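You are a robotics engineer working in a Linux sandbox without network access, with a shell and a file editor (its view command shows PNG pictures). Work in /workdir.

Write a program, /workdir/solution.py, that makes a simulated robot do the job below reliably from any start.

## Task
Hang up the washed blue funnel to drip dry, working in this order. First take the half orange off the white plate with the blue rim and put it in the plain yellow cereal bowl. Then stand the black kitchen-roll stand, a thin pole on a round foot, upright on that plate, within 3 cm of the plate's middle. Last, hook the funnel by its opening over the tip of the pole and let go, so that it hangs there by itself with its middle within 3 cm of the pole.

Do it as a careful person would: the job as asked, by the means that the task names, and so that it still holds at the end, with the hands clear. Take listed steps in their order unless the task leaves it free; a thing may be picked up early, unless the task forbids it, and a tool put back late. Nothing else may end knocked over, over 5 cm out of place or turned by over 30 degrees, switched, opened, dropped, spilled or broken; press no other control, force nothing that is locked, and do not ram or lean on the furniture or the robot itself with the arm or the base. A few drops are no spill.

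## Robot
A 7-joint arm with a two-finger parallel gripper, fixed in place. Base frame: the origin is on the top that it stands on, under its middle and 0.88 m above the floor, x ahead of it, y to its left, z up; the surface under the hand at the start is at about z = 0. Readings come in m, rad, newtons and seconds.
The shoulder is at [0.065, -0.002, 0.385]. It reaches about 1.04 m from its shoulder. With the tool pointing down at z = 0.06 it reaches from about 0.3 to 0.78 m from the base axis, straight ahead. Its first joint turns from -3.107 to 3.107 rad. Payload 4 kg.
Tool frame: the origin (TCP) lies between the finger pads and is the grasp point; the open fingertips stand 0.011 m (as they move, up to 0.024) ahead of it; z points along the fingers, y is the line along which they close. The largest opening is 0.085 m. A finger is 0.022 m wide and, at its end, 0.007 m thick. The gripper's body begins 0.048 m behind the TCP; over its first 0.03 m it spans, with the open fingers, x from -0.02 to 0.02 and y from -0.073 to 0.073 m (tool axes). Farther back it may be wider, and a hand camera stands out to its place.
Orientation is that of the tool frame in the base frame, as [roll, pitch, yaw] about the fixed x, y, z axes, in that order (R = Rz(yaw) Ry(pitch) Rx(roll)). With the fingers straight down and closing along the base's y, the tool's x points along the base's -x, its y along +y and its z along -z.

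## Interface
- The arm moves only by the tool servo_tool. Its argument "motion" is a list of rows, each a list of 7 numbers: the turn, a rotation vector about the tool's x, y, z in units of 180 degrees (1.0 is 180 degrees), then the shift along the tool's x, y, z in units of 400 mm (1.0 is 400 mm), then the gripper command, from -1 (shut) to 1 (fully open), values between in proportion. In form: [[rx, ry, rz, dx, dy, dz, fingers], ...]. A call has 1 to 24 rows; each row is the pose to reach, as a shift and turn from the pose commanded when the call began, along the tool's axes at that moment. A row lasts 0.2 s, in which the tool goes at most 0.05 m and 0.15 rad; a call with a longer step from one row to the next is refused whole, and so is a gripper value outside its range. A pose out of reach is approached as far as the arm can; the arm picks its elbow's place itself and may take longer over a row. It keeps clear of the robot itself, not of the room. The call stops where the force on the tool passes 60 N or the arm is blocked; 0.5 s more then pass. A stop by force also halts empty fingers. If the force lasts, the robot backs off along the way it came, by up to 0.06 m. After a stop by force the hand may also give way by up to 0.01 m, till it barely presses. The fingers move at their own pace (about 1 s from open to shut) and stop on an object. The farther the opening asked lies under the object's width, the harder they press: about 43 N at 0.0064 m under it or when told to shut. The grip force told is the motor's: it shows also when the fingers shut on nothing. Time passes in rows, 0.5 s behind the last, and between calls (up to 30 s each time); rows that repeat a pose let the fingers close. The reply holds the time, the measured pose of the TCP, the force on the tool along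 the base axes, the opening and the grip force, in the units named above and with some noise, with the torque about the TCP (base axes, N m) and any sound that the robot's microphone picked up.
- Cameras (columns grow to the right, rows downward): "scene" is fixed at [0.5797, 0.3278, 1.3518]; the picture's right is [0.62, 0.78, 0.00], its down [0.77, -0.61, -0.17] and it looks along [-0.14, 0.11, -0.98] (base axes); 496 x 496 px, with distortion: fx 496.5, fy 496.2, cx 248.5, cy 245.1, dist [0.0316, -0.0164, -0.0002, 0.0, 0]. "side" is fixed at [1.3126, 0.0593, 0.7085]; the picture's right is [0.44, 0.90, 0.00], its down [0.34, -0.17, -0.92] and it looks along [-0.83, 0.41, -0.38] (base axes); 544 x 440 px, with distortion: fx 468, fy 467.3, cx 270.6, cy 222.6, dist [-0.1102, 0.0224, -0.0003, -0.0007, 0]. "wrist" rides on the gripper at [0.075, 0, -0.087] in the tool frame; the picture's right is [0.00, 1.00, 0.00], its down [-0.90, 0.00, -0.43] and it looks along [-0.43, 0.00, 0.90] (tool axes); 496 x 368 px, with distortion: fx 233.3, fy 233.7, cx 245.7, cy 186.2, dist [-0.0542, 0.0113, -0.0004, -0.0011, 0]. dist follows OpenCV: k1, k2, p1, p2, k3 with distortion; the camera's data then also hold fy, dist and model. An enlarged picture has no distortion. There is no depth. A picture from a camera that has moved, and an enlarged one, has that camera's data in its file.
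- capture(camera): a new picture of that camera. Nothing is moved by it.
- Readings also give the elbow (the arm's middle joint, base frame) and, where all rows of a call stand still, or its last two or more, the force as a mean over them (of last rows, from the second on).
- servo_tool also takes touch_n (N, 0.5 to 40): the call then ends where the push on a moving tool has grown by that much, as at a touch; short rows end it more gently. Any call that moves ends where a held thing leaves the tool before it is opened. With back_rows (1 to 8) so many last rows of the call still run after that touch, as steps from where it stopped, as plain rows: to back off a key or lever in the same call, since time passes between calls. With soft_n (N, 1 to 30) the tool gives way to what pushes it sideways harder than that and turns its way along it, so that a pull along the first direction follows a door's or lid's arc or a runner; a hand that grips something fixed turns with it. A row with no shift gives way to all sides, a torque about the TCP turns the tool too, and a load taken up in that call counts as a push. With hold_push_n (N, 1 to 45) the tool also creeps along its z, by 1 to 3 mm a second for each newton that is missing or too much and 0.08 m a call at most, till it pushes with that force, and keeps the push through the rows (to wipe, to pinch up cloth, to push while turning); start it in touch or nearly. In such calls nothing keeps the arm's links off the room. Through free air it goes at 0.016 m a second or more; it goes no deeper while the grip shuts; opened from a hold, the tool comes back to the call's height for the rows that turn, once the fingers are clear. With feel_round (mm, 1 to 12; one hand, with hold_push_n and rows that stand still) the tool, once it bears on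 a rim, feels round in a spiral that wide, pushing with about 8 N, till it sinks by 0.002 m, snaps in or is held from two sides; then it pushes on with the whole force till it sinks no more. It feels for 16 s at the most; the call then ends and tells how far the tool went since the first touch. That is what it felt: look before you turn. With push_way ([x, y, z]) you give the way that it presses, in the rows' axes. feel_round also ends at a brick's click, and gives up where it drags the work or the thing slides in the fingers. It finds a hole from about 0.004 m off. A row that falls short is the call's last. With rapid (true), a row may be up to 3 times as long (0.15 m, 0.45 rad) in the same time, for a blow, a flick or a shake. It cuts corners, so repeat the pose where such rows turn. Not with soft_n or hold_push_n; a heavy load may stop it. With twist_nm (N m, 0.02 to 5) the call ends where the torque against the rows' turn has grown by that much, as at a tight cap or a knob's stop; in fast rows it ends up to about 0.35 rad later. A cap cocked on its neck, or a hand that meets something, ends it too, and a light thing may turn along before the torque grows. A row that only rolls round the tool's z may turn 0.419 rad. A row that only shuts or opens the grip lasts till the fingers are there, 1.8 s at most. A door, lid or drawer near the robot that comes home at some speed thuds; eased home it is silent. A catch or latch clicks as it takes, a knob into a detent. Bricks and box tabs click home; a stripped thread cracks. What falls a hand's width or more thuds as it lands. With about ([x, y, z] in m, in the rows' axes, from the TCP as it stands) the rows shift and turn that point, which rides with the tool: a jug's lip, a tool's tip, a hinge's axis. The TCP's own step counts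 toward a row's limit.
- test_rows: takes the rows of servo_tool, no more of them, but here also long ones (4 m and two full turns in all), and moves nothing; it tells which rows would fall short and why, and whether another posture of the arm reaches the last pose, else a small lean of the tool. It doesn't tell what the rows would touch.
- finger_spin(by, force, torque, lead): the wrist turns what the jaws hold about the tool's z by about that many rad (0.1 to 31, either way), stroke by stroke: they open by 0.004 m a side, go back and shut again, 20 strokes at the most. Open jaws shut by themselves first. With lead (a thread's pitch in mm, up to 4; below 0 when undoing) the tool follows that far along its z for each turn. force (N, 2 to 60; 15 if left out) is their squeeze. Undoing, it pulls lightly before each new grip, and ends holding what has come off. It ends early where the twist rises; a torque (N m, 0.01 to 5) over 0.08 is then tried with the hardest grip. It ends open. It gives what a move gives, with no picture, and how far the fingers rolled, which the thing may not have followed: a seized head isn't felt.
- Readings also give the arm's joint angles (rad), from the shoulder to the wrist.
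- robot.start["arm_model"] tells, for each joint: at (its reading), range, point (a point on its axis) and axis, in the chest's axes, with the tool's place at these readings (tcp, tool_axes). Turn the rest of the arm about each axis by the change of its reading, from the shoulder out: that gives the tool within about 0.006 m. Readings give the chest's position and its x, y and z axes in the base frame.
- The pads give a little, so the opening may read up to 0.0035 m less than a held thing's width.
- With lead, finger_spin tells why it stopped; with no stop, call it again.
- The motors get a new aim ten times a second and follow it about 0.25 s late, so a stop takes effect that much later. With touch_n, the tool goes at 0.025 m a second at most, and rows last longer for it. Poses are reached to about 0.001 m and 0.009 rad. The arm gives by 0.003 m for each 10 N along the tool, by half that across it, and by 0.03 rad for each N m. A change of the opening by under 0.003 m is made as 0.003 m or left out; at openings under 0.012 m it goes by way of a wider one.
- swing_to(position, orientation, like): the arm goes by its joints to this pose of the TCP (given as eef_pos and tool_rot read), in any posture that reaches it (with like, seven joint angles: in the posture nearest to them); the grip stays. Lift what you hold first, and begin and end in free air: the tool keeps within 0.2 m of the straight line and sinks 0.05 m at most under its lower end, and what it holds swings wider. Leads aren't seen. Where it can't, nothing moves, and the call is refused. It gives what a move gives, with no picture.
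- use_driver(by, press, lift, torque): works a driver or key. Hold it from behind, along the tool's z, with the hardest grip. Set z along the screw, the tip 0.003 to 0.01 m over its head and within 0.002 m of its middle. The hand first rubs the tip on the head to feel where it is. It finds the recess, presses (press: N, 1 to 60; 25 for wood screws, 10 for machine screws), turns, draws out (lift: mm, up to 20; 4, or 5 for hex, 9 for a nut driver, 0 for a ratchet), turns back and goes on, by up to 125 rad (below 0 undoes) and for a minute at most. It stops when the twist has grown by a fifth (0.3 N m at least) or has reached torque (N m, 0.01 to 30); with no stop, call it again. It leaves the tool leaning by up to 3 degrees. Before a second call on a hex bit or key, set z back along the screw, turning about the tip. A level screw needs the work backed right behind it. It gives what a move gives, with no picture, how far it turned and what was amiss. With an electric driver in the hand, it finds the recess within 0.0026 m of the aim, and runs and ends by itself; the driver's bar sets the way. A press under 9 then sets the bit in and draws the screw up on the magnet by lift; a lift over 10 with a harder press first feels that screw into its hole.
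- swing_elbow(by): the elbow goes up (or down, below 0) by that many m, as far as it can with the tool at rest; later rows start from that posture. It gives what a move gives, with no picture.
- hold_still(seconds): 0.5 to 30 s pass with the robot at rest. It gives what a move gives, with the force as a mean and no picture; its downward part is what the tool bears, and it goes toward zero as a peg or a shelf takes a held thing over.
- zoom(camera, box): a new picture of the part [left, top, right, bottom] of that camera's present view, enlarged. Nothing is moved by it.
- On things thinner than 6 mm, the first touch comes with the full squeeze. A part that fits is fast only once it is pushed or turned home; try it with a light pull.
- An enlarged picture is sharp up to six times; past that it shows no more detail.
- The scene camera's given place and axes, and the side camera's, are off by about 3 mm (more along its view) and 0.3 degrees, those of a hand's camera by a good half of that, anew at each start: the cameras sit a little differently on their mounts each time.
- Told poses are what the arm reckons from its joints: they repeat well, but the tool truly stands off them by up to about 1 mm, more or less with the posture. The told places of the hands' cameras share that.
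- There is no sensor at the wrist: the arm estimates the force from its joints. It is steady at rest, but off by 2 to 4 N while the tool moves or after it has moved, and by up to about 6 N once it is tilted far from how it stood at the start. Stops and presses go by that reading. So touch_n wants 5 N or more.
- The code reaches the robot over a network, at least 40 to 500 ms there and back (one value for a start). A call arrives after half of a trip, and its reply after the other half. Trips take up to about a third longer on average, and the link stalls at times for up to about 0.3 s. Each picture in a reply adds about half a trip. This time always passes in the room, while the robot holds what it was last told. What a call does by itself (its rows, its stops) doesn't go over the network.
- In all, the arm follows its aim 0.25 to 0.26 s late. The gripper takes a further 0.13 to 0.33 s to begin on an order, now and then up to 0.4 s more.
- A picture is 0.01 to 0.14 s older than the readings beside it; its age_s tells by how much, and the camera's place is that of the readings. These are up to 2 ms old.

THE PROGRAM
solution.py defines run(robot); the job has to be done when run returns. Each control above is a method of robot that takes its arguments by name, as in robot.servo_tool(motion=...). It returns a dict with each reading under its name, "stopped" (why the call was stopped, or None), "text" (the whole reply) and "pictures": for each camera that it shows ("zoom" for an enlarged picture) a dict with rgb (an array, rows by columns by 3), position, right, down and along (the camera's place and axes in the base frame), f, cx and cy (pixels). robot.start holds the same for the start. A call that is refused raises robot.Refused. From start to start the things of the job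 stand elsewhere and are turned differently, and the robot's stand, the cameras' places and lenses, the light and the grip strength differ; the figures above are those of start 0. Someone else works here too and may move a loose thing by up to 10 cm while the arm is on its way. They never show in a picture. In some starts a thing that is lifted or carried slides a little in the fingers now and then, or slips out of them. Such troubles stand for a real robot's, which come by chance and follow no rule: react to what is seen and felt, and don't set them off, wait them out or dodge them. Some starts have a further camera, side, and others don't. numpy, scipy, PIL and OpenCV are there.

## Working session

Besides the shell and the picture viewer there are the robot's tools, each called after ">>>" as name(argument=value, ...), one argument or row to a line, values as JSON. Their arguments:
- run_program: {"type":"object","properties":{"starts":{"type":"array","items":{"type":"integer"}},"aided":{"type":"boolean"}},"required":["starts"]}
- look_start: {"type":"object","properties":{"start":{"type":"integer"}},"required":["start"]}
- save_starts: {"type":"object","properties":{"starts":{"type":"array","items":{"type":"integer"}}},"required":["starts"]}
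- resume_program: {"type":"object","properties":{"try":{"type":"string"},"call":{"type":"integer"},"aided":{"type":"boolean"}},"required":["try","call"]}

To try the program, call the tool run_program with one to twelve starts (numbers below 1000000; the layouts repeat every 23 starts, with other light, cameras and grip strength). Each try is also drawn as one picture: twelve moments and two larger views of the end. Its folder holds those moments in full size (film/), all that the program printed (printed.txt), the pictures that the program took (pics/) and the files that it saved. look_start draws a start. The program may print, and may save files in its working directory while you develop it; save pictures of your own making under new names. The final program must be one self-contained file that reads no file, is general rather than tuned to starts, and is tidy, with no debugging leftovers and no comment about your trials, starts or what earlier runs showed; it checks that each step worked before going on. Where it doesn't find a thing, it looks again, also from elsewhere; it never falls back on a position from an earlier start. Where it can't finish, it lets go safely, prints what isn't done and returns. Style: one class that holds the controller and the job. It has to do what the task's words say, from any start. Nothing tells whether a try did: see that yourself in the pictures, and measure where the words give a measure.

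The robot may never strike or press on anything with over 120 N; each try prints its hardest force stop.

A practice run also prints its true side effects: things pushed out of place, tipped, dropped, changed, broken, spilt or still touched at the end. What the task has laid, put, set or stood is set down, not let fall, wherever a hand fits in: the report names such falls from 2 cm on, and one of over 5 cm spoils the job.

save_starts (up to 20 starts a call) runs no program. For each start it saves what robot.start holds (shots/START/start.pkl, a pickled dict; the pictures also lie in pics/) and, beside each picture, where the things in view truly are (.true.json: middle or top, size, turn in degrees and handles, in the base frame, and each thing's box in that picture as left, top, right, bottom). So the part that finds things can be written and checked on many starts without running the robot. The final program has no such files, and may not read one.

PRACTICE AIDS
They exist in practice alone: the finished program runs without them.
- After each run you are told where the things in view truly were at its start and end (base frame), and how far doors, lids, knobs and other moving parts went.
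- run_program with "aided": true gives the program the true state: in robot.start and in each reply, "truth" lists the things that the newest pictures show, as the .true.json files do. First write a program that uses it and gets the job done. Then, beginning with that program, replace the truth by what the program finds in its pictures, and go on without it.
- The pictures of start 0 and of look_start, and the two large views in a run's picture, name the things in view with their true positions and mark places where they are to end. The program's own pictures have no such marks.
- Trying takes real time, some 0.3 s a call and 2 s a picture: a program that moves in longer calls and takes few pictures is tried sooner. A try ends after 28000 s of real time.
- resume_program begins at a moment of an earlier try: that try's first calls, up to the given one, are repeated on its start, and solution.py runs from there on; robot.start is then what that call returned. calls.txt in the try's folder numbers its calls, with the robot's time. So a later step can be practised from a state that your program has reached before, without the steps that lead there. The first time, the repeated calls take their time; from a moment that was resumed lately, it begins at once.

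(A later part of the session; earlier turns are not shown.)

```bash
cd /workdir; cat build.sh; cat src/00_head.py src/10_body.py src/20_see.py
```

```text
#!/bin/bash
cd /workdir; cat src/*.py > job.py
if [ "$1" = dbg ]; then cat job.py debug.txt > solution.py; fi
if [ "$1" = final ]; then cp job.py solution.py; fi
python3 -c "import job"
"""Hang a funnel up to dry: half orange into the bowl, roll stand onto the plate, funnel over the pole.

All five things are solids of revolution. Each is found by colour and then measured by fitting its
outline to the edges in a picture. A thing's pose is a pair (base, axis): the middle of its underside
and the unit vector up its axis. A tool pose is a pair (position, turn), the turn as a matrix.
Lengths are in metres, angles in radians.
"""
import contextlib
import itertools

import cv2
import numpy as np
from scipy.spatial.distance import cdist
from scipy.spatial.transform import Rotation

UP = np.array([0.0, 0.0, 1.0])

# Shapes: convex pieces, each a list of rings (radius, height above the base).
SHAPES = {
    "plate": [[(0.0825, 0.0145)]],  # the middle of its blue band
    "bowl": [[(0.0635, 0.06), (0.052, 0.024), (0.035, 0.0)]],
    "orange": [[(0.0345, 0.0), (0.0333, 0.009), (0.0299, 0.0175), (0.0244, 0.0247), (0.0172, 0.0303),
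                (0.009, 0.0338), (0.001, 0.035)]],
    "funnel": [[(0.0575, 0.0), (0.0575, 0.006), (0.008, 0.072)], [(0.008, 0.072), (0.006, 0.125)]],
    "stand": [[(0.0547, 0.005), (0.0547, 0.0)], [(0.0108, 0.005), (0.0108, 0.3)]],
}
HUES = {"orange": (12, 37), "bowl": (38, 64), "funnel": (205, 240)}  # degrees
BOWL_INSIDE = np.array([(0.0, 0.005), (0.033, 0.005), (0.049, 0.024), (0.0605, 0.061), (0.069, 0.061), (0.07, 0.0)])
FOOTPRINT = {"plate": 0.09, "bowl": 0.065, "orange": 0.05, "funnel": 0.075, "stand": 0.055}  # radii
PLATE_WELL, PLATE_FLOOR = 0.06, 0.0075
FUNNEL_SEAT = 0.066  # how deep the pole's tip goes into the funnel

# Grips: the TCP's height above the base, the widths that a good grip reads, and the slide that calls for a new one.
GRIP_HEIGHT = {"orange": 0.018, "stand": 0.264, "funnel": 0.101}
GRIP_WIDTH = {"orange": (0.045, 0.076), "stand": (0.016, 0.027), "funnel": (0.008, 0.026)}
GRIP_SLIDE = {"orange": 0.0045, "stand": 0.02, "funnel": 0.012}
# How a thing can sit off in the fingers: shifts along, and turns about, the tool's axes.
GRIP_SLACK = {"orange": (0.004, 0.002, 0.01, 0.02, 0.05, 0.01),
              "stand": (0.003, 0.001, 0.02, 0.02, 0.2, 0.01),
              "funnel": (0.004, 0.001, 0.01, 0.04, 0.2, 0.01)}
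FULL_OPENING, BOWL_OPENING = 0.085, 0.072

LOOKOUT = 0.48  # the TCP's height for looking over the counter
CRUISE = 0.42  # a TCP height that clears the pole, also with the funnel on it
CLUTTER = 0.22  # a height that clears the kitchenware round the job
HOVER = 0.09  # how far above a grip the hand stops to look
SKIM = 0.026  # a height of carrying that just clears the plate's rim
TOUCH = 6.0  # newtons
CELL = 0.004  # of the map of the counter
SETBACKS = 20  # how many the job may suffer before it is given up


class FunnelJob:
    """The controller and the job. A step that fails raises RuntimeError and is tried afresh."""

    def __init__(self, robot):
        self.robot = robot
        self.troubles = (RuntimeError, robot.Refused)
        self.state = robot.start
        self.opening = FULL_OPENING  # the opening last commanded
        self.known = {}  # the last pose seen of each thing
        self.at_hand = "orange"  # the thing last gone for
        self.held = self.taken_from = None  # the thing in the fingers, and the place that it came from
        self.in_hand = self.as_gripped = None  # its pose in the tool frame, now and when it was taken
        self.fallen = set()  # things that left the fingers unasked and have not been set down since
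        self.map_corner = self.map_room = None  # the map of the bare counter
        model = robot.start["arm_model"]
        joints = np.array(model["point"]) + robot.start["chest position"]
        self.shoulder = self.at(joints[0], joints[1][2])
        self.upper_arm = np.linalg.norm(joints[3] - joints[1])
        self.forearm = np.linalg.norm(joints[5] - joints[3])
        self.hand = np.linalg.norm(np.subtract(model["tcp"], model["point"][5]))

    # ---------------------------------------------------------------- geometry of the robot

    @staticmethod
    def at(place, height):
        return np.array([place[0], place[1], height])

    @staticmethod
    def apart(first, second):
        """Level distance between two places."""
        return np.hypot(first[0] - second[0], first[1] - second[1])

    def tool_pose(self):
        return np.array(self.state["eef_pos"]), Rotation.from_euler("xyz", self.state["tool_rot"]).as_matrix()

    def outward(self, place):
        """The level direction from the arm's first axis to a place."""
        return self.at(place - self.shoulder, 0.0) / self.apart(place, self.shoulder)

    def facing(self, place, lean):
        """The tool pointing down and leaning away from the robot, with its camera on the far or upper side."""
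        ahead = self.outward(place)
        x, z = np.cos(lean) * ahead + np.sin(lean) * UP, np.sin(lean) * ahead - np.cos(lean) * UP
        return np.column_stack([x, np.cross(z, x), z])

    def stretch(self, position, turn):
        """Distance from the shoulder to the wrist, as a share of the longest."""
        return np.linalg.norm(position - self.hand * turn[:, 2] - self.shoulder) / (self.upper_arm + self.forearm)

    def downward(self, position):
        """The tool pointing as straight down as the arm's reach allows."""
        for lean in sorted(np.radians(np.arange(-30, 70)), key=abs):
            turn = self.facing(position, lean)
            if 0.366 < self.stretch(position, turn) < 0.973:
                return turn
        raise RuntimeError("a place is out of reach")

    @staticmethod
    def swing(first, second):
        """The smallest turn that takes one unit vector to another."""
        axis = np.cross(first, second)
        sine = max(np.linalg.norm(axis), 1e-9)
        return Rotation.from_rotvec(axis / sine * np.arctan2(sine, first @ second)).as_matrix()

    def elbow_for(self, position, turn, swivel):
        """The elbow's place for a tool pose, swung from its highest place by swivel."""
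        line = position - self.hand * turn[:, 2] - self.shoulder
        length = np.linalg.norm(line)
        line /= length
        along = min((self.upper_arm ** 2 - self.forearm ** 2 + length ** 2) / (2 * length), self.upper_arm)
        side = np.cross(UP, line) / np.linalg.norm(np.cross(UP, line))
        out = np.cos(swivel) * np.cross(line, side) + np.sin(swivel) * side
        return self.shoulder + along * line + np.sqrt(self.upper_arm ** 2 - along ** 2) * out

    def arm_balls(self, position, turn, elbow):
        """Balls (x, y, z, radius) that cover the arm and the open hand."""
        wrist = position - self.hand * turn[:, 2]
        left = np.cross(UP, self.outward(wrist))
        fork = elbow + 0.4 * (wrist - elbow)
        limbs = [(self.shoulder, elbow, 0.05, 0.05), (elbow, wrist, 0.048, 0.04),
                 (elbow + 0.028 * left, fork + 0.015 * left, 0.048, 0.04),
                 (elbow - 0.028 * left, 0.4 * self.shoulder + 0.6 * elbow, 0.048, 0.048)]
        for start, end, radius in [((0, 0, -self.hand), (0, 0, -0.1), 0.048),
                                   ((0, -0.02, -self.hand), (0, 0.02, -self.hand), 0.04),
                                   ((0.08, 0, -0.098), (-0.035, 0, -0.1), 0.026),
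                                   ((0.055, -0.035, -0.15), (0.055, 0.035, -0.15), 0.024),
                                   ((0, -0.055, -0.09), (0, -0.055, -0.035), 0.024),
                                   ((0, 0.055, -0.09), (0, 0.055, -0.035), 0.024),
                                   ((0, -0.048, -0.03), (0, -0.046, 0.005), 0.013),
                                   ((0, 0.048, -0.03), (0, 0.046, 0.005), 0.013)]:
            limbs.append((position + turn @ start, position + turn @ end, radius, radius))
        return np.vstack([np.linspace(np.r_[start, first], np.r_[end, last], 2 + int(np.linalg.norm(end - start) / 0.02))
                          for start, end, first, last in limbs])

    @staticmethod
    def fingertip(opening):
        """How far the fingertips stand ahead of the TCP; their links swing forward as they close."""
        return np.sqrt(0.0575 ** 2 - (opening / 2 - 0.0055) ** 2) - 0.033

    def hand_pieces(self, opening):
        """Corners of convex pieces that make up the gripper, in the tool frame."""
        pad, tip = opening / 2, self.fingertip(opening)
        finger = [(0.011, pad, tip), (0.011, pad + 0.0075, tip), (0.009, pad + 0.014, tip - 0.006),
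                  (0.011, pad, tip - 0.04), (0.011, pad + 0.014, tip - 0.04)]
        links = [(0.017, pad, tip - 0.038), (0.014, pad + 0.014, tip - 0.037), (0.014, pad + 0.031, tip - 0.043),
                 (0.014, pad + 0.034, tip - 0.05), (0.014, 0.071, -0.088), (0.018, 0.008, -0.08)]
        palm = [(0.018, 0.0, -0.048), (0.018, 0.03, -0.048), (0.02, 0.0, -0.1), (0.02, 0.04, -0.1)]
        plug = np.array(list(itertools.product((-0.052, -0.02), (-0.02, 0.02), (-0.12, -0.083))))
        return [np.vstack([np.array(corners) * (x, y, 1) for x in (-1, 1)])
                for corners in (finger, links, palm) for y in (-1, 1)] + [plug]


    # ---------------------------------------------------------------- pictures

    def look(self, camera="wrist"):
        return self.prepare(self.robot.capture(camera=camera)["pictures"][camera], camera)

    def prepare(self, picture, camera):
        """A picture with its colour planes and a mask of what the robot hides in it."""
        view = dict(picture, tints={})
        view["rgb"] = cv2.GaussianBlur(picture["rgb"].astype(np.float32) / 255, (0, 0), 0.6)
        view["hsv"] = cv2.cvtColor(view["rgb"], cv2.COLOR_RGB2HSV)
        position, turn = self.tool_pose()
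        hidden = np.zeros(view["rgb"].shape[:2], np.uint8)
        if camera == "wrist":
            for piece in self.hand_pieces(self.state["grip_width"]):
                self.paint(hidden, self.project(view, position + piece @ turn.T))
        else:
            for ball in self.arm_balls(position, turn, np.array(self.state["elbow"])):
                centre = np.round(self.project(view, ball[:3])).astype(int)
                cv2.circle(hidden, centre.tolist(), int(ball[3] * self.scale(view, ball[:3])), 1, -1)
        view["hidden"] = cv2.dilate(hidden, np.ones((9, 9), np.uint8))
        return view

    def hide(self, view, name, pose):
        """Mark what lies behind a thing as unseen."""
        view["hidden"] = view["hidden"] | cv2.dilate(self.silhouette(view, name, pose), np.ones((7, 7), np.uint8))

    @staticmethod
    def project(view, points):
        offset = np.asarray(points) - view["position"]
        depth = np.maximum(offset @ view["along"], 0.005)
        x, y = offset @ view["right"] / depth, offset @ view["down"] / depth
        if "dist" in view:
            k1, k2, p1, p2, k3 = view["dist"]
            corner = (view["cx"] ** 2 + view["cy"] ** 2) / view["f"] ** 2
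            r2 = np.minimum(x * x + y * y, 1.3 * corner)
            gain = 1 + r2 * (k1 + r2 * (k2 + r2 * k3))
            x, y = (x * gain + 2 * p1 * x * y + p2 * (r2 + 2 * x * x),
                    y * gain + 2 * p2 * x * y + p1 * (r2 + 2 * y * y))
        pixels = np.stack([view["cx"] + view["f"] * x, view["cy"] + view.get("fy", view["f"]) * y], -1)
        return np.clip(pixels, -5000, 5000)

    @staticmethod
    def scale(view, points):
        """Pixels per metre at these points."""
        return view["f"] / np.maximum((points - view["position"]) @ view["along"], 0.02)

    @staticmethod
    def sample(image, pixels, outside=0.0):
        pixels = np.asarray(pixels, np.float32)
        return cv2.remap(image, pixels[..., 0], pixels[..., 1], cv2.INTER_LINEAR, borderValue=outside)

    @staticmethod
    def paint(mask, pixels):
        cv2.fillConvexPoly(mask, cv2.convexHull(np.round(pixels).astype(np.int32)), 1)

    @staticmethod
    def ramp(values, none, full):
        return np.clip((values - none) / (full - none), 0, 1)

    def tint(self, view, name):
        """How well each pixel has the thing's colour, from 0 to 1."""
        if name not in view["tints"]:
            hue, saturation, value = cv2.split(view["hsv"])
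            if name == "plate":
                red, _, blue = cv2.split(view["rgb"])
                tint = self.ramp((blue - red) / (blue + red + 0.15), 0.0, 0.25)
            elif name == "stand":
                light = np.percentile(value, 85)
                tint = self.ramp(value / light, 0.65, 0.45) * self.ramp(saturation * value, 0.12, 0.07)
            else:
                low, high = HUES[name]
                least = 0.28 if name == "funnel" else 0.45
                tint = (self.ramp(hue, low - 2, low + 2) * self.ramp(hue, high + 2, high - 2)
                        * self.ramp(saturation, least, least + 0.15) * self.ramp(value, 0.06, 0.14))
            view["tints"][name] = tint.astype(np.float32)
        return view["tints"][name]

    # ---------------------------------------------------------------- fitting shapes

    @staticmethod
    def across(axis):
        """Two unit vectors square to the axis and to each other."""
        first = np.cross(axis, np.eye(3)[np.argmin(np.abs(axis))])
        first /= np.linalg.norm(first)
        return first, np.cross(axis, first)

    @staticmethod
    def height(name):
        return max(height for piece in SHAPES[name] for _, height in piece)

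    def pieces(self, name, pose):
        """Points on the rings of each convex piece of a thing."""
        base, axis = pose
        first, second = self.across(axis)
        angles = np.linspace(0, 2 * np.pi, 48, endpoint=False)[:, None]
        circle = np.cos(angles) * first + np.sin(angles) * second
        return [np.vstack([base + height * axis + radius * circle for radius, height in rings])
                for rings in SHAPES[name]]

    def lowest(self, name, pose):
        return np.vstack(self.pieces(name, pose))[:, 2].min()

    def silhouette(self, view, name, pose):
        mask = np.zeros(view["rgb"].shape[:2], np.uint8)
        for piece in self.pieces(name, pose):
            self.paint(mask, self.project(view, piece))
        return mask

    def outline(self, view, name, pose):
        """Points of a thing that lie on its outline, their outward normals in the picture, and their piece."""
        hulls = []
        for piece in self.pieces(name, pose):
            pixels = self.project(view, piece).astype(np.float32)
            order = cv2.convexHull(pixels, returnPoints=False)[:, 0]
            hulls.append((piece[np.r_[order, order[0]]], pixels[np.r_[order, order[0]]]))
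        parts = []
        for index, (corners, pixels) in enumerate(hulls):
            steps = np.diff(pixels, axis=0)
            lengths = np.linalg.norm(steps, axis=1) + 1e-6
            ends = np.cumsum(lengths)
            marks = (np.arange(72) + 0.5) / 72 * ends[-1]
            edge = np.searchsorted(ends, marks)
            share = 1 - (ends[edge] - marks) / lengths[edge]
            points = corners[edge] + share[:, None] * np.diff(corners, axis=0)[edge]
            normals = steps[edge][:, ::-1] * [1, -1] / lengths[edge, None]
            keep = np.ones(len(points), bool)
            for other, (_, polygon) in enumerate(hulls):
                if other != index:
                    keep &= [cv2.pointPolygonTest(polygon, spot, True) < -2
                             for spot in self.project(view, points).tolist()]
            parts.append((points[keep], normals[keep], np.full(keep.sum(), index)))
        return [np.concatenate(column) for column in zip(*parts)]

    def edges(self, view, name, points, normals, reach):
        """For outline points: how far out the thing's edge is (pixels, NaN for none), and which are in sight."""
        scale = self.scale(view, points)
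        span = np.maximum(reach * scale, 2.5)
        side = 2.0 + (0.005 * np.median(scale) if name == "plate" else 0.0)
        shift = int(round(2 * side))
        offsets = np.arange(-int(2 * span.max()) - shift, int(2 * span.max()) + shift + 1) / 2
        pixels = self.project(view, points)[:, None] + offsets[:, None] * normals[:, None]
        tint = self.sample(self.tint(view, name), pixels)
        hidden = self.sample(view["hidden"], pixels, outside=1) > 0
        inner, outer = np.roll(tint, shift, 1), np.roll(tint, -shift, 1)
        if name == "plate":
            strength = tint - np.maximum(inner, outer)
            contrast = 5 * strength
        else:
            rgb = self.sample(view["rgb"], pixels)
            strength = np.linalg.norm(np.gradient(rgb, axis=1), axis=2)
            contrast = inner - outer
        blocked = hidden | np.roll(hidden, shift, 1) | np.roll(hidden, -shift, 1)
        merit = np.where((contrast > 0.4) & ~blocked & (np.abs(offsets) <= span[:, None]), strength * contrast, 0)
        best = np.argmax(merit / (1 + (offsets / span[:, None]) ** 2), axis=1)
        around = np.clip(best[:, None] + np.arange(1 - shift, shift), 0, len(offsets) - 1)
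        weights = np.maximum(np.take_along_axis(strength, around, 1), 0) ** 2 + 1e-12
        gaps = (weights * offsets[around]).sum(1) / weights.sum(1)
        return np.where(merit.max(1) > 0, gaps, np.nan), ~blocked[:, len(offsets) // 2]

    def fit(self, views, name, pose, slack, frame=np.eye(3), pivot=None):
        """Move a pose till the thing's outline lies on the edges seen.

        slack holds the expected shifts along, and turns about, the frame's axes; turns are about the pivot.
        """
        pivot = pose[0] if pivot is None else pivot
        change, moved = np.zeros(6), pose
        for reach in (0.016, 0.012, 0.007, 0.004, 0.003, 0.002):
            rows, gaps = [], []
            for view in views:
                points, normals, _ = self.outline(view, name, moved)
                gap, _ = self.edges(view, name, points, normals, reach)
                points, normals = points[np.isfinite(gap)], normals[np.isfinite(gap)]
                slopes = (self.project(view, points[:, None] + 1e-4 * np.eye(3))
                          - self.project(view, points)[:, None]) / 1e-4
                pull = np.einsum("nij,nj->ni", slopes, normals)
                rows.append(np.hstack([pull @ frame, np.cross(points - pivot - frame @ change[:3], pull) @ frame]))
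                gaps.append(gap[np.isfinite(gap)])
            rows, gaps = np.vstack(rows), np.concatenate(gaps)
            if len(gaps) < 8:
                break
            stiffness, step = np.asarray(slack, float) ** -2, np.zeros(6)
            for _ in range(6):
                misses = gaps - rows @ step
                weights = 1 / (1 + (misses / max(0.7, 1.5 * np.median(np.abs(misses)))) ** 2) ** 2
                step = np.linalg.solve(rows.T * weights @ rows + np.diag(stiffness),
                                       rows.T @ (weights * gaps) - stiffness * change)
            change += step
            turn = Rotation.from_rotvec(frame @ change[3:]).as_matrix()
            moved = (pivot + frame @ change[:3] + turn @ (pose[0] - pivot), turn @ pose[1])
        return moved

    def agreement(self, view, name, pose, need=0.8):
        """How well a pose explains a picture, from 0 to 1; less where under need of the outline is in sight."""
        points, normals, piece = self.outline(view, name, pose)
        gaps, in_sight = self.edges(view, name, points, normals, 0.003)
        misses = np.nan_to_num(gaps, nan=99) / (0.9 + 0.0012 * self.scale(view, points))
        hits = in_sight / (1 + misses ** 4)
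        shares = [hits[part].sum() / max(in_sight[part].sum(), need * part.sum(), 1) for part in (piece == 0, piece >= 0)]
        if name in ("plate", "bowl"):
            return np.mean(shares)
        inside = self.tint(view, name)[self.silhouette(view, name, pose) > view["hidden"]]
        return np.mean(shares) * self.ramp(inside.mean(), 0.5, 0.9) if inside.size else 0.0

    def plan_view(self, view, image, middle, half, height, cell):
        """An image seen from straight above on a level square: the cells' places, values and visibility."""
        ticks = np.arange(-half, half, cell)
        places = np.stack(np.meshgrid(middle[0] + ticks, middle[1] + ticks, [height]), -1)[:, :, 0]
        pixels = self.project(view, places)
        return places, self.sample(image, pixels), self.sample(view["hidden"], pixels, outside=1) == 0

    def candidates(self, view, name, middle, half):
        """Likely places of an upright thing: where its widest ring stands out from what is round it."""
        cell = 0.003
        radius, height = SHAPES[name][0][0]
        places, tint, seen = self.plan_view(view, self.tint(view, name), middle, half + 0.1, height, cell)
        ticks = np.arange(-34, 35) * cell
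        out = np.hypot(ticks, ticks[:, None]) - radius
        if name == "plate":
            kernels = (np.abs(out) < 0.003, np.abs(np.abs(out) - 0.009) < 0.003)
        else:
            kernels = (out < 0, np.abs(out - 0.011) < 0.008)
        means = []
        for kernel, guess in zip(kernels, (0.0, 0.2)):
            kernel = (kernel / kernel.sum()).astype(np.float32)
            means.append((cv2.filter2D(tint * seen, -1, kernel) + 0.1 * guess)
                         / (cv2.filter2D(seen.astype(np.float32), -1, kernel) + 0.1))
        merit = means[0] - means[1]
        merit[np.linalg.norm(places[..., :2] - middle[:2], axis=2) > half] = 0
        peaks = np.argwhere((merit == cv2.dilate(merit, np.ones((13, 13)))) & (merit > max(0.05, 0.5 * merit.max())))
        return [places[tuple(peak)] for peak in sorted(peaks, key=lambda peak: -merit[tuple(peak)])[:5]]

    def support(self, place):
        """Height of what a thing rests on at this place."""
        plate = self.known.get("plate")
        on_plate = plate is not None and self.apart(place, plate[0]) < PLATE_WELL
        return PLATE_FLOOR if on_plate else 0.0

    def spot(self, view, name, middle, half, need):
        """The pose of a thing within half of the middle, or None. It is taken as level unless that fits badly."""
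        fits = []
        for place in self.candidates(view, name, middle, half):
            floor = self.support(place) if name in GRIP_HEIGHT else 0.0
            starts = [(self.at(place, floor), UP)]
            if name == "orange":
                starts.append((self.at(place, floor + self.height(name)), -UP))
            for start in starts:
                base, _ = self.fit([view], name, start, (0.03, 0.03, 1e-4, 1e-4, 1e-4, 1e-4))
                pose = (self.at(base, start[0][2]), start[1])
                fits.append((self.agreement(view, name, pose, need), pose))
        merit, pose = max(fits, key=lambda entry: entry[0], default=(0.0, None))
        if name in GRIP_HEIGHT and 0.2 < merit < 0.8 and self.scale(view, pose[0]) > 450:
            tilted = pose
            for _ in range(4):
                if tilted[1][2] < 0 and self.lowest(name, tilted) < -0.008:  # a dome cannot sink into the counter
                    tilted = (tilted[0], -tilted[1])
                tilted = self.fit([view], name, tilted, (0.01, 0.01, 0.005, 0.15, 0.15, 1e-4))
            if self.agreement(view, name, tilted, need) > max(merit + 0.12, 0.65):
                return tilted
        return pose if merit > 0.55 else None

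    def spot_in_bowl(self, view):
        """The orange's pose if the bowl's opening shows a good patch of it, else None."""
        bowl = self.known["bowl"][0]
        places, tint, seen = self.plan_view(view, self.tint(view, "orange"), bowl, 0.06, self.height("bowl"), 0.002)
        inside = seen & (np.linalg.norm(places[..., :2] - bowl[:2], axis=2) < 0.055)
        return (self.at(bowl, BOWL_INSIDE[0, 1]), UP) if tint[inside].sum() * 0.002 ** 2 > 0.0005 else None

    def spot_on_pole(self, view, need):
        """The funnel's pose if it hangs on the pole, else None."""
        base, axis = self.known["stand"]
        tip = base + self.height("stand") * axis
        pose = (tip - FUNNEL_SEAT * UP, UP)
        for _ in range(2):
            pose = self.fit([view], "funnel", pose, (0.005, 0.005, 0.004, 0.2, 0.2, 1e-4), pivot=tip)
        return pose if self.agreement(view, "funnel", pose, need) > 0.55 else None

    def map_counter(self, views):
        """Map how far each place is from whatever is neither bare counter nor one of the job's things.

        Bare counter is what looks like the ground between the things and joins it without an edge.
        """
        bases = np.array([base for base, _ in self.known.values()])
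        bare = False
        for view in views:
            for name, pose in self.known.items():
                self.hide(view, name, pose)
            blurred = cv2.GaussianBlur(view["rgb"], (0, 0), 1)
            places, rgb, seen = self.plan_view(view, blurred, bases.mean(axis=0), 0.7, 0.0, CELL)
            between = np.zeros(seen.shape, np.uint8)
            self.paint(between, (bases - places[0, 0])[:, :2] / CELL)
            between = seen & (cv2.dilate(between, np.ones((9, 9), np.uint8)) > 0)
            if between.sum() * CELL ** 2 > 0.003:
                ratio = np.log((rgb + 0.01) / (np.median(rgb[between], axis=0) + 0.01))
                light = ratio.mean(axis=2)
                plain = ((np.abs(ratio - light[..., None]).max(axis=2) < 0.05) & (np.abs(light) < 0.5)
                         & (np.hypot(*np.gradient(light)) < 0.04))
                wide = cv2.morphologyEx((plain | ~seen).astype(np.uint8), cv2.MORPH_OPEN, np.ones((9, 9), np.uint8))
                _, patches = cv2.connectedComponents(wide * seen, connectivity=4)
                bare |= np.isin(patches, patches[between & (patches > 0)])
        for name, (base, _) in self.known.items():
            bare |= np.linalg.norm(places[..., :2] - base[:2], axis=2) < FOOTPRINT[name] + 0.018
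        bare = cv2.morphologyEx(bare.astype(np.uint8), cv2.MORPH_CLOSE, np.ones((3, 3), np.uint8))
        self.map_corner, self.map_room = places[0, 0], cv2.distanceTransform(bare, cv2.DIST_L2, 5) * CELL

    def room(self, places):
        """The radius of bare counter round each of an array of rows of places."""
        return self.sample(self.map_room, (places - self.map_corner)[..., :2] / CELL)
```

```bash
cd /workdir; grep -v '  true [brsf]' runs/018_start46/trace.txt | sed -n 80,140p
```

```text
  #40 t53.2 check_load ()  -> view ([-0.0003 -0.0013  0.025 ],[-0.0106 -0.0029 -0.9999]) slide 0.0041 ([0.3676 0.341  0.0235],[-0.0104 -0.0048  0.9999])
  #41 t55.3 move (([0.4409 0.4101 0.051 ],z[-0.01 -0.01 -1.  ])) {'pace': 0.02} -> False [0.4411, 0.4101, 0.0504] w 0.0643 F [-1.5, -0.6, -3.0]
      true orange half [0.442, 0.411, 0.045] 5
  #42 t55.3 check_load ()  -> view ([-0.0006 -0.0014  0.0249],[-0.0069 -0.0059 -1.    ]) slide 0.0040 ([0.4394 0.4105 0.0255],[0.0033 0.004  1.    ])
 #43 t58.4 move (([0.6305 0.5906 0.18  ],z[ 0.39  0.41 -0.83]))  -> False [0.6301, 0.5917, 0.1803] w 0.0629 F [-2.3, -1.5, -0.3]
      true orange half [0.635, 0.598, 0.173] 39
 #44 t58.4 check_load ()  -> view ([ 0.     -0.0018  0.0293],[-0.0096 -0.0055 -0.9999]) slide 0.0084 ([0.6402 0.6049 0.1561],[-0.3989 -0.4096  0.8204])
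 #44 t58.4 notice (view,bowl)  -> True ([0.7381 0.7048 0.    ],[0. 0. 1.])
STOP [0.7259, 0.6921, 0.0771] 0.0112 stopped in row 9: the held thing left the tool; the commanded pose is now the measured one None
  ! move (([0.6826 0.6472 0.1153],z[ 0.56  0.58 -0.59]),([0.6923 0.6572 0.1153],z[ 0.56  0.58 -0.59]),([0.702  0.6673 0.1076],z[ 0.56  0.58 -0.59]),([0.7117 0.6774 0.087 ],z[ 0.56  0.58 -0.59]),([0.7214 0.6875 0.081 ],z[ 0.56  0.58 -0.59]),([0.7312 0.6976 0.0718],z[ 0.56  0.58 -0.59])) RuntimeError('the orange has slipped out of the fingers')
 ! put_orange_in_bowl () RuntimeError('the orange has slipped out of the fingers')
> free_hand ()
 #46 t63.6 fingers (0.0850)  -> None [0.7258, 0.6923, 0.077] w 0.0853 F [-0.2, 0.5, 0.6]
 #47 t65.4 move (([0.7258 0.6923 0.167 ],z[ 0.56  0.58 -0.59])) {'pace': 0.02} -> False [0.7255, 0.6918, 0.1676] w 0.0853 F [1.8, 0.3, 0.0]
> search (orange)
 #48 t69.4 move (([0.6964 0.6615 0.48  ],z[ 0.56  0.58 -0.59])) {'pace': 0.02} -> False [0.696, 0.6619, 0.48] w 0.0853 F [0.1, -0.5, 0.4]
      true orange half [0.743, 0.707, 0.026] 5
 #50 t73.3 notice (view,orange,0.6000)  -> False ([0.741  0.7104 0.    ],[0. 0. 1.])
      true orange half [0.743, 0.707, 0.026] 5
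 #51 t73.3 notice (view,orange,0.6000)  -> True ([0.7381 0.7048 0.005 ],[0. 0. 1.])
> put_stand_on_plate ()
 > pick (stand)
  #52 t75.8 move (([0.4981 0.2963 0.354 ],z[ 0.  0. -1.]))  -> False [0.4983, 0.2963, 0.3533] w 0.0853 F [-1.4, -0.8, 0.3]
      true orange half [0.743, 0.707, 0.026] 5
  #53 t75.8 notice (view,stand)  -> True ([0.4979 0.296  0.    ],[0. 0. 1.])
  #54 t76.9 move (([0.4979 0.296  0.334 ],z[ 0.  0. -1.]))  -> False [0.4975, 0.2961, 0.3351] w 0.0853 F [-1.6, -0.1, 1.0]
  #55 t80.5 move (([0.4979 0.296  0.264 ],z[ 0.  0. -1.])) {'guarded': True} -> False [0.4987, 0.2962, 0.2631] w 0.0853 F [-1.3, -1.1, 2.1]
      true orange half [0.743, 0.707, 0.026] 5
  #56 t80.5 notice (view,stand)  -> True ([0.4977 0.2959 0.    ],[0. 0. 1.])
  #57 t83.0 fingers (0.0000)  -> None [0.4988, 0.2962, 0.2635] w 0.0218 F [-0.7, -1.4, 2.2]
      true orange half [0.743, 0.707, 0.026] 5
  #58 t83.0 check_load ()  -> view ([-0.0023 -0.0025  0.2647],[ 0.002   0.0061 -1.    ]) slide 0.2438 ([ 0.4972  0.2963 -0.0012],[-0.0014 -0.0016  1.    ])
      true orange half [0.743, 0.707, 0.026] 5
 #59 t83.0 notice (view,plate,0.8000)  -> True ([0.2212 0.1922 0.    ],[0. 0. 1.])
 > carry ([0.2212 0.1922 0.026 ],0.0400,0.1000)
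  #60 t84.4 move (([0.4992 0.2966 0.2907],z[ 0.01 -0.   -1.  ])) {'pace': 0.02} -> False [0.4981, 0.2964, 0.2905] w 0.0218 F [-0.6, -0.1, -4.0]
      true orange half [0.743, 0.707, 0.026] 5
  #61 t84.4 check_load ()  -> view ([-0.0019 -0.0021  0.2652],[ 2.0e-04  4.8e-03 -1.0e+00]) slide 0.0007 ([0.4967 0.2969 0.0253],[-0.0024 -0.0031  1.    ])
  #62 t85.7 move (([0.4613 0.2831 0.2912],z[ 0. -0. -1.])) {'pace': 0.02} -> False [0.4618, 0.2826, 0.2907] w 0.0218 F [-0.6, 0.2, -2.5]
      true orange half [0.743, 0.707, 0.026] 5
  #63 t85.7 check_load ()  -> view ([-0.0024 -0.0025  0.2648],[ 0.0011  0.0057 -1.    ]) slide 0.0001 ([0.4586 0.2816 0.0259],[0.0034 0.0023 1.    ])
  #64 t87.1 move (([0.4235 0.2679 0.2908],z[ 0. -0. -1.])) {'pace': 0.02} -> False [0.4243, 0.269, 0.2916] w 0.0218 F [0.7, -0.7, -3.2]
      true orange half [0.743, 0.707, 0.026] 5
  #65 t87.1 check_load ()  -> view ([-0.0024 -0.0023  0.2649],[-6.0e-04  4.6e-03 -1.0e+00]) slide 0.0003 ([0.4213 0.2682 0.0267],[1.1e-03 8.0e-04 1.0e+00])
  #66 t88.6 move (([0.3866 0.2547 0.2909],z[ 0. -0. -1.])) {'pace': 0.02} -> False [0.3858, 0.2542, 0.2908] w 0.0218 F [1.5, -0.8, -2.9]
      true orange half [0.743, 0.707, 0.026] 5
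  #67 t88.6 check_load ()  -> view ([-0.0021 -0.0025  0.2647],[-7.0e-04  4.9e-03 -1.0e+00]) slide 0.0002 ([0.3833 0.2539 0.0261],[-4.e-04 -7.e-04  1.e+00])
  #68 t89.9 move (([0.3485 0.2402 0.2907],z[ 0. -0. -1.])) {'pace': 0.02} -> False [0.3483, 0.2397, 0.2905] w 0.0218 F [-0.5, -0.3, -3.3]
      true orange half [0.743, 0.707, 0.026] 5
  #69 t89.9 check_load ()  -> view ([-0.0024 -0.0032  0.2644],[-2.0e-04  5.9e-03 -1.0e+00]) slide 0.0008 ([0.3459 0.2399 0.0261],[-0.0022 -0.0023  1.    ])
  #70 t91.1 move (([0.3115 0.2261 0.2904],z[ 0. -0. -1.])) {'pace': 0.02} -> False [0.3122, 0.2262, 0.2903] w 0.0218 F [0.5, -0.3, -3.3]
      true orange half [0.743, 0.707, 0.026] 5
  #71 t91.1 check_load ()  -> view ([-0.0029 -0.0027  0.265 ],[ 0.0021  0.0049 -1.    ]) slide 0.0007 ([0.3093 0.2259 0.0253],[ 9.e-04 -9.e-04  1.e+00])
  #72 t92.6 move (([0.2746 0.2123 0.291 ],z[ 0. -0. -1.])) {'pace': 0.02} -> False [0.2741, 0.2124, 0.2913] w 0.0218 F [0.2, -0.5, -2.6]
      true orange half [0.743, 0.707, 0.026] 5
  #73 t92.6 check_load ()  -> view ([-0.0028 -0.0025  0.2652],[ 0.002   0.0051 -1.    ]) slide 0.0007 ([0.2724 0.2109 0.0261],[-0.0024  0.0024  1.    ])
  #74 t93.9 move (([0.2371 0.1981 0.2912],z[ 0.01 -0.   -1.  ])) {'pace': 0.02} -> False [0.2372, 0.1984, 0.2914] w 0.0218 F [1.2, -0.1, -2.5]
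      true orange half [0.743, 0.707, 0.026] 5
  #75 t93.9 check_load ()  -> view ([-0.0031 -0.003   0.2654],[ 0.0013  0.0059 -1.    ]) slide 0.0012 ([0.2327 0.1976 0.026 ],[ 0.0061 -0.001   1.    ])
  #76 t94.9 move (([0.224  0.1933 0.2914],z[ 0.01 -0.   -1.  ])) {'pace': 0.02} -> False [0.2241, 0.1927, 0.291] w 0.0218 F [0.8, -0.1, -4.0]
      true orange half [0.743, 0.707, 0.026] 5
```

```bash
cd /workdir; cat src/30_plan.py src/40_move.py
```

```text
    # ---------------------------------------------------------------- planning

    @staticmethod
    def steps(route, length):
        """Tool poses along a route from its first on, no more than length, or three times that in radians, apart."""
        poses = []
        for (start, turn), (end, last) in zip(route, route[1:]):
            spin = Rotation.from_matrix(turn.T @ last).as_rotvec()
            count = 1 + int(max(np.linalg.norm(end - start), np.linalg.norm(spin) / 3) / length)
            poses += [(start + share * (end - start), turn @ Rotation.from_rotvec(share * spin).as_matrix())
                      for share in np.arange(1, count + 1) / count]
        return poses

    def sweep(self, *route):
        """Balls that cover the arm and its load along a route of tool poses."""
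        balls = []
        for position, turn in self.steps(route, 0.02):
            balls += [self.arm_balls(position, turn, self.elbow_for(position, turn, swivel)) for swivel in (-0.3, 0.3)]
            if self.held:
                load = position + np.vstack(self.pieces(self.held, self.in_hand))[::4] @ turn.T
                balls.append(np.column_stack([load, np.full(len(load), 0.005)]))
        return np.vstack(balls)

    @staticmethod
    def gaps(balls, name, places, margin):
        """For an upright thing at each of these places: the level gap to the balls, grown by a margin."""
        rings = np.vstack([np.linspace(first, second, 24) for piece in SHAPES[name]
                           for first, second in zip(piece, piece[1:])])
        chords = (balls[:, 3:] + margin) ** 2 - (balls[:, 2:3] - places[0, 2] - rings[:, 1]) ** 2
        keep_out = np.where(chords > 0, rings[:, 0] + np.sqrt(np.abs(chords)), -np.inf).max(axis=1)
        near = np.isfinite(keep_out)
        return np.min(cdist(places[:, :2], balls[near, :2]) - keep_out[near], axis=1, initial=1.0)

    def clearance(self, balls, names=("stand", "funnel", "bowl"), margin=0.004):
        """The least gap between the balls and those of these things that are known and not in the hand."""
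        return min((self.gaps(balls, name, self.known[name][0][None], margin)[0]
                    for name in names if name in self.known and name != self.held), default=1.0)

    def within_reach(self, position, turn):
        """A tool pose shifted toward or away from the robot as far as the arm's reach needs."""
        while self.stretch(position, turn) > 0.985 and self.apart(position, self.shoulder) > 0.3:
            position = position - 0.003 * self.outward(position)
        while self.stretch(position, turn) < 0.355:
            position = position + 0.003 * self.outward(position)
        return position, turn

    def overhead(self, position, turn):
        return self.within_reach(self.at(position, max(position[2], CRUISE)), turn)

    def parking(self, name, balls=None):
        """A near place on the bare counter for a thing, clear of the others and of the balls, or None."""
        start = self.at(self.known[name][0], 0.0)
        ticks = np.arange(-0.25, 0.255, 0.01)
        places = start + np.array(list(itertools.product(ticks, ticks, [0.0])))
        ways = start + np.linspace(0, 1, 20)[:, None, None] * (places - start)
        spare = np.minimum(self.room(places[None])[0] - FOOTPRINT[name],
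                           0.7 - np.linalg.norm((places - self.shoulder)[:, :2], axis=1))
        cost = 0.04 * np.linalg.norm(places - start, axis=1)
        for other, (base, _) in self.known.items():
            if other != name:
                gaps = np.linalg.norm(ways[..., :2] - base[:2], axis=2) - FOOTPRINT[name] - FOOTPRINT[other]
                spare = np.minimum(spare, gaps[-1] - 0.01)
                cost += 0.02 * (gaps.min(axis=0) < min(gaps[0, 0], 0.0) - 0.005)
        if balls is not None:
            spare = np.minimum(spare, self.gaps(balls, name, places, 0.012))
        merit = np.where(spare > -0.006, np.minimum(spare, 0.02) - cost, -np.inf)
        return places[np.argmax(merit)] if np.isfinite(merit.max()) else None

    def grip_pose(self, name):
        """The tool pose from which to close on a thing, turned to keep the hand off its neighbours."""
        base, axis = self.known[name]
        if name == "orange":  # by its rim, the fingertips just off the floor
            position = self.at(base, max(base[2] - 0.006, self.support(base) + GRIP_HEIGHT[name]))
            plain = self.downward(position)
            position = position + 0.011 * abs(plain[2, 0]) * UP
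        else:
            position = base + GRIP_HEIGHT[name] * axis
            plain = self.swing(UP, axis) @ self.downward(position)
        others = [other for other in ("stand", "funnel", "bowl") if other != name]

        def merit(yaw):
            turn = Rotation.from_rotvec(yaw * UP).as_matrix() @ plain
            if yaw and not 0.36 < self.stretch(position, turn) < 0.985:
                return -np.inf
            spare = self.clearance(self.sweep((position + HOVER * UP, turn), (position, turn)), others)
            if position[2] < CLUTTER:
                spare = min(spare, self.room(position + np.array([[[-0.05], [0.05]]]) * turn[:, 1]).min() - 0.02)
            return min(spare, 0.005) - 0.002 * abs(yaw) - 0.02 * abs(axis @ turn[:, 1]) * (name == "orange")

        return position, Rotation.from_rotvec(max(np.linspace(-1.5, 1.5, 7), key=merit) * UP).as_matrix() @ plain

    def hold_pose(self, place, turn=None):
        """The tool pose, nearest to this turn, that holds the load level with its underside at the place."""
        offset, axis = self.in_hand
        turn = self.facing(place, 0.0) if turn is None else turn
        way_up = np.sign((turn @ axis)[2])
        turn = self.swing(turn @ axis, way_up * UP) @ turn
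        return self.within_reach(place + (way_up < 0) * self.height(self.held) * UP - turn @ offset, turn)

    def end_of_lane(self):
        """How far toward the bowl the orange can skim the counter, with room left to grip it anew."""
        start, funnel, bowl = (self.at(self.known[name][0], SKIM) for name in ("orange", "funnel", "bowl"))
        places = np.linspace(start, bowl, 80)
        free = [min(self.apart(place, funnel), self.apart(place, bowl)) > 0.15
                and self.apart(place, self.shoulder) < 0.68 for place in places]
        return places[max(0, np.argmin(free) - 1)]

    def bowl_vantage(self):
        """A tool pose, higher than the funnel, from which the hand's camera sees the bowl past the orange."""
        bowl = self.known["bowl"][0]
        return self.at(bowl - 0.16 * self.outward(bowl), 0.18), self.facing(bowl, 0.6)

    def way_into_bowl(self, in_hand):
        """Tool poses that lead the orange closely over the bowl's rim, and last as low as hand and reach allow."""
        bowl = self.known["bowl"][0]
        hand = np.vstack([np.linspace(first, second, 10) for opening in (0.066, BOWL_OPENING)
                          for piece in self.hand_pieces(opening) for first, second in itertools.combinations(piece, 2)])
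        points = np.vstack([hand, *self.pieces("orange", in_hand)])
        shifts = np.arange(-0.08, 0.01, 0.002)[:, None] * self.outward(bowl)

        def heights(turn, margins):
            """How low the TCP can go at each shift from the bowl's middle."""
            turned = points @ turn.T
            radii = cdist(-shifts[:, :2], turned[:, :2])
            return np.max(np.interp(radii + margins, *BOWL_INSIDE.T) + margins - turned[:, 2], axis=1)

        ends = []
        for lean in np.radians(np.arange(0, 70, 2)):
            turn = self.facing(bowl, lean)
            middle = turn @ (in_hand[0] + 0.013 * in_hand[1])
            for index, height in enumerate(heights(turn, 0.002 * (np.arange(len(points)) < len(hand)))):
                position, off_middle = self.at(bowl + shifts[index], height), self.apart(shifts[index], -middle)
                if off_middle < 0.025 and self.stretch(position, turn) < 0.995:
                    ends.append((height + middle[2] + 0.1 * off_middle, index, position, turn))
        if not ends:
            raise RuntimeError("the bowl is out of reach")
        _, index, position, turn = min(ends, key=lambda end: end[0])
        over = np.maximum.accumulate(heights(turn, 0.005)[index::-1]) + 0.004
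        return [(self.at(bowl + shift, height), turn)
                for shift, height in zip(shifts[index::-7], over[::7])][::-1] + [(position, turn)]

    # ---------------------------------------------------------------- moving

    def servo(self, poses, **options):
        position, turn = self.tool_pose()
        rows = [[*Rotation.from_matrix(turn.T @ pose[1]).as_rotvec() / np.pi, *turn.T @ (pose[0] - position) / 0.4,
                 2 * self.opening / FULL_OPENING - 1] for pose in poses]
        self.state = self.robot.servo_tool(motion=np.array(rows).tolist(), **options)

    def move(self, *route, pace=0.04, guarded=False):
        """Go through tool poses in straight lines. A guarded move ends at a touch, and tells whether it did."""
        poses = self.steps((self.tool_pose(), *route), pace)
        for first in range(0, len(poses), 23):
            leg = poses[first:first + 23]
            self.servo(leg + leg[-1:], **({"touch_n": TOUCH} if guarded else {}))
            stopped = self.state["stopped"] or ""
            if self.held and ("left the tool" in stopped or not self.holding()):
                self.write_off()
                raise RuntimeError(f"the {self.at_hand} has slipped out of the fingers")
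            if guarded and "changed by as much as was asked" in stopped:
                return True
            if stopped:
                raise RuntimeError(f"a move was {stopped}")
        if np.linalg.norm(self.tool_pose()[0] - route[-1][0]) > 0.015:
            raise RuntimeError("a move fell short")
        return False

    def fingers(self, opening):
        self.opening = opening
        self.servo([self.tool_pose()] * 3)

    def rise(self, by):
        position, turn = self.tool_pose()
        self.move(self.within_reach(position + by * UP, turn), pace=0.02)

    def travel(self, position, turn):
        """Go to a tool pose: straight where the way is clear and short or high, else over the top."""
        start, goal = self.tool_pose(), (position, turn)
        straight = self.apart(start[0], position) < 0.12 or min(start[0][2], position[2]) > CLUTTER + 0.1
        if not straight or self.clearance(self.sweep(start, goal), margin=0.012) < 0:
            self.move(self.overhead(*start))
            self.move(self.overhead(*goal))
        self.move(goal)

    def go_to_lookout(self, ahead, reach):
        """Swing the empty hand high over the counter in this direction, into the arm's working posture, if it can."""
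        position = self.at(self.shoulder + reach * ahead, LOOKOUT)
        with contextlib.suppress(*self.troubles):
            self.rise(max(0.0, LOOKOUT - self.tool_pose()[0][2]))
            self.state = self.robot.swing_to(
                position=position.tolist(),
                orientation=Rotation.from_matrix(self.facing(position, reach - 0.12)).as_euler("xyz").tolist(),
                like=[float(np.arctan2(ahead[1], ahead[0])), 0.2, 0.0, 1.4, 0.0, 1.3, 0.0])
```

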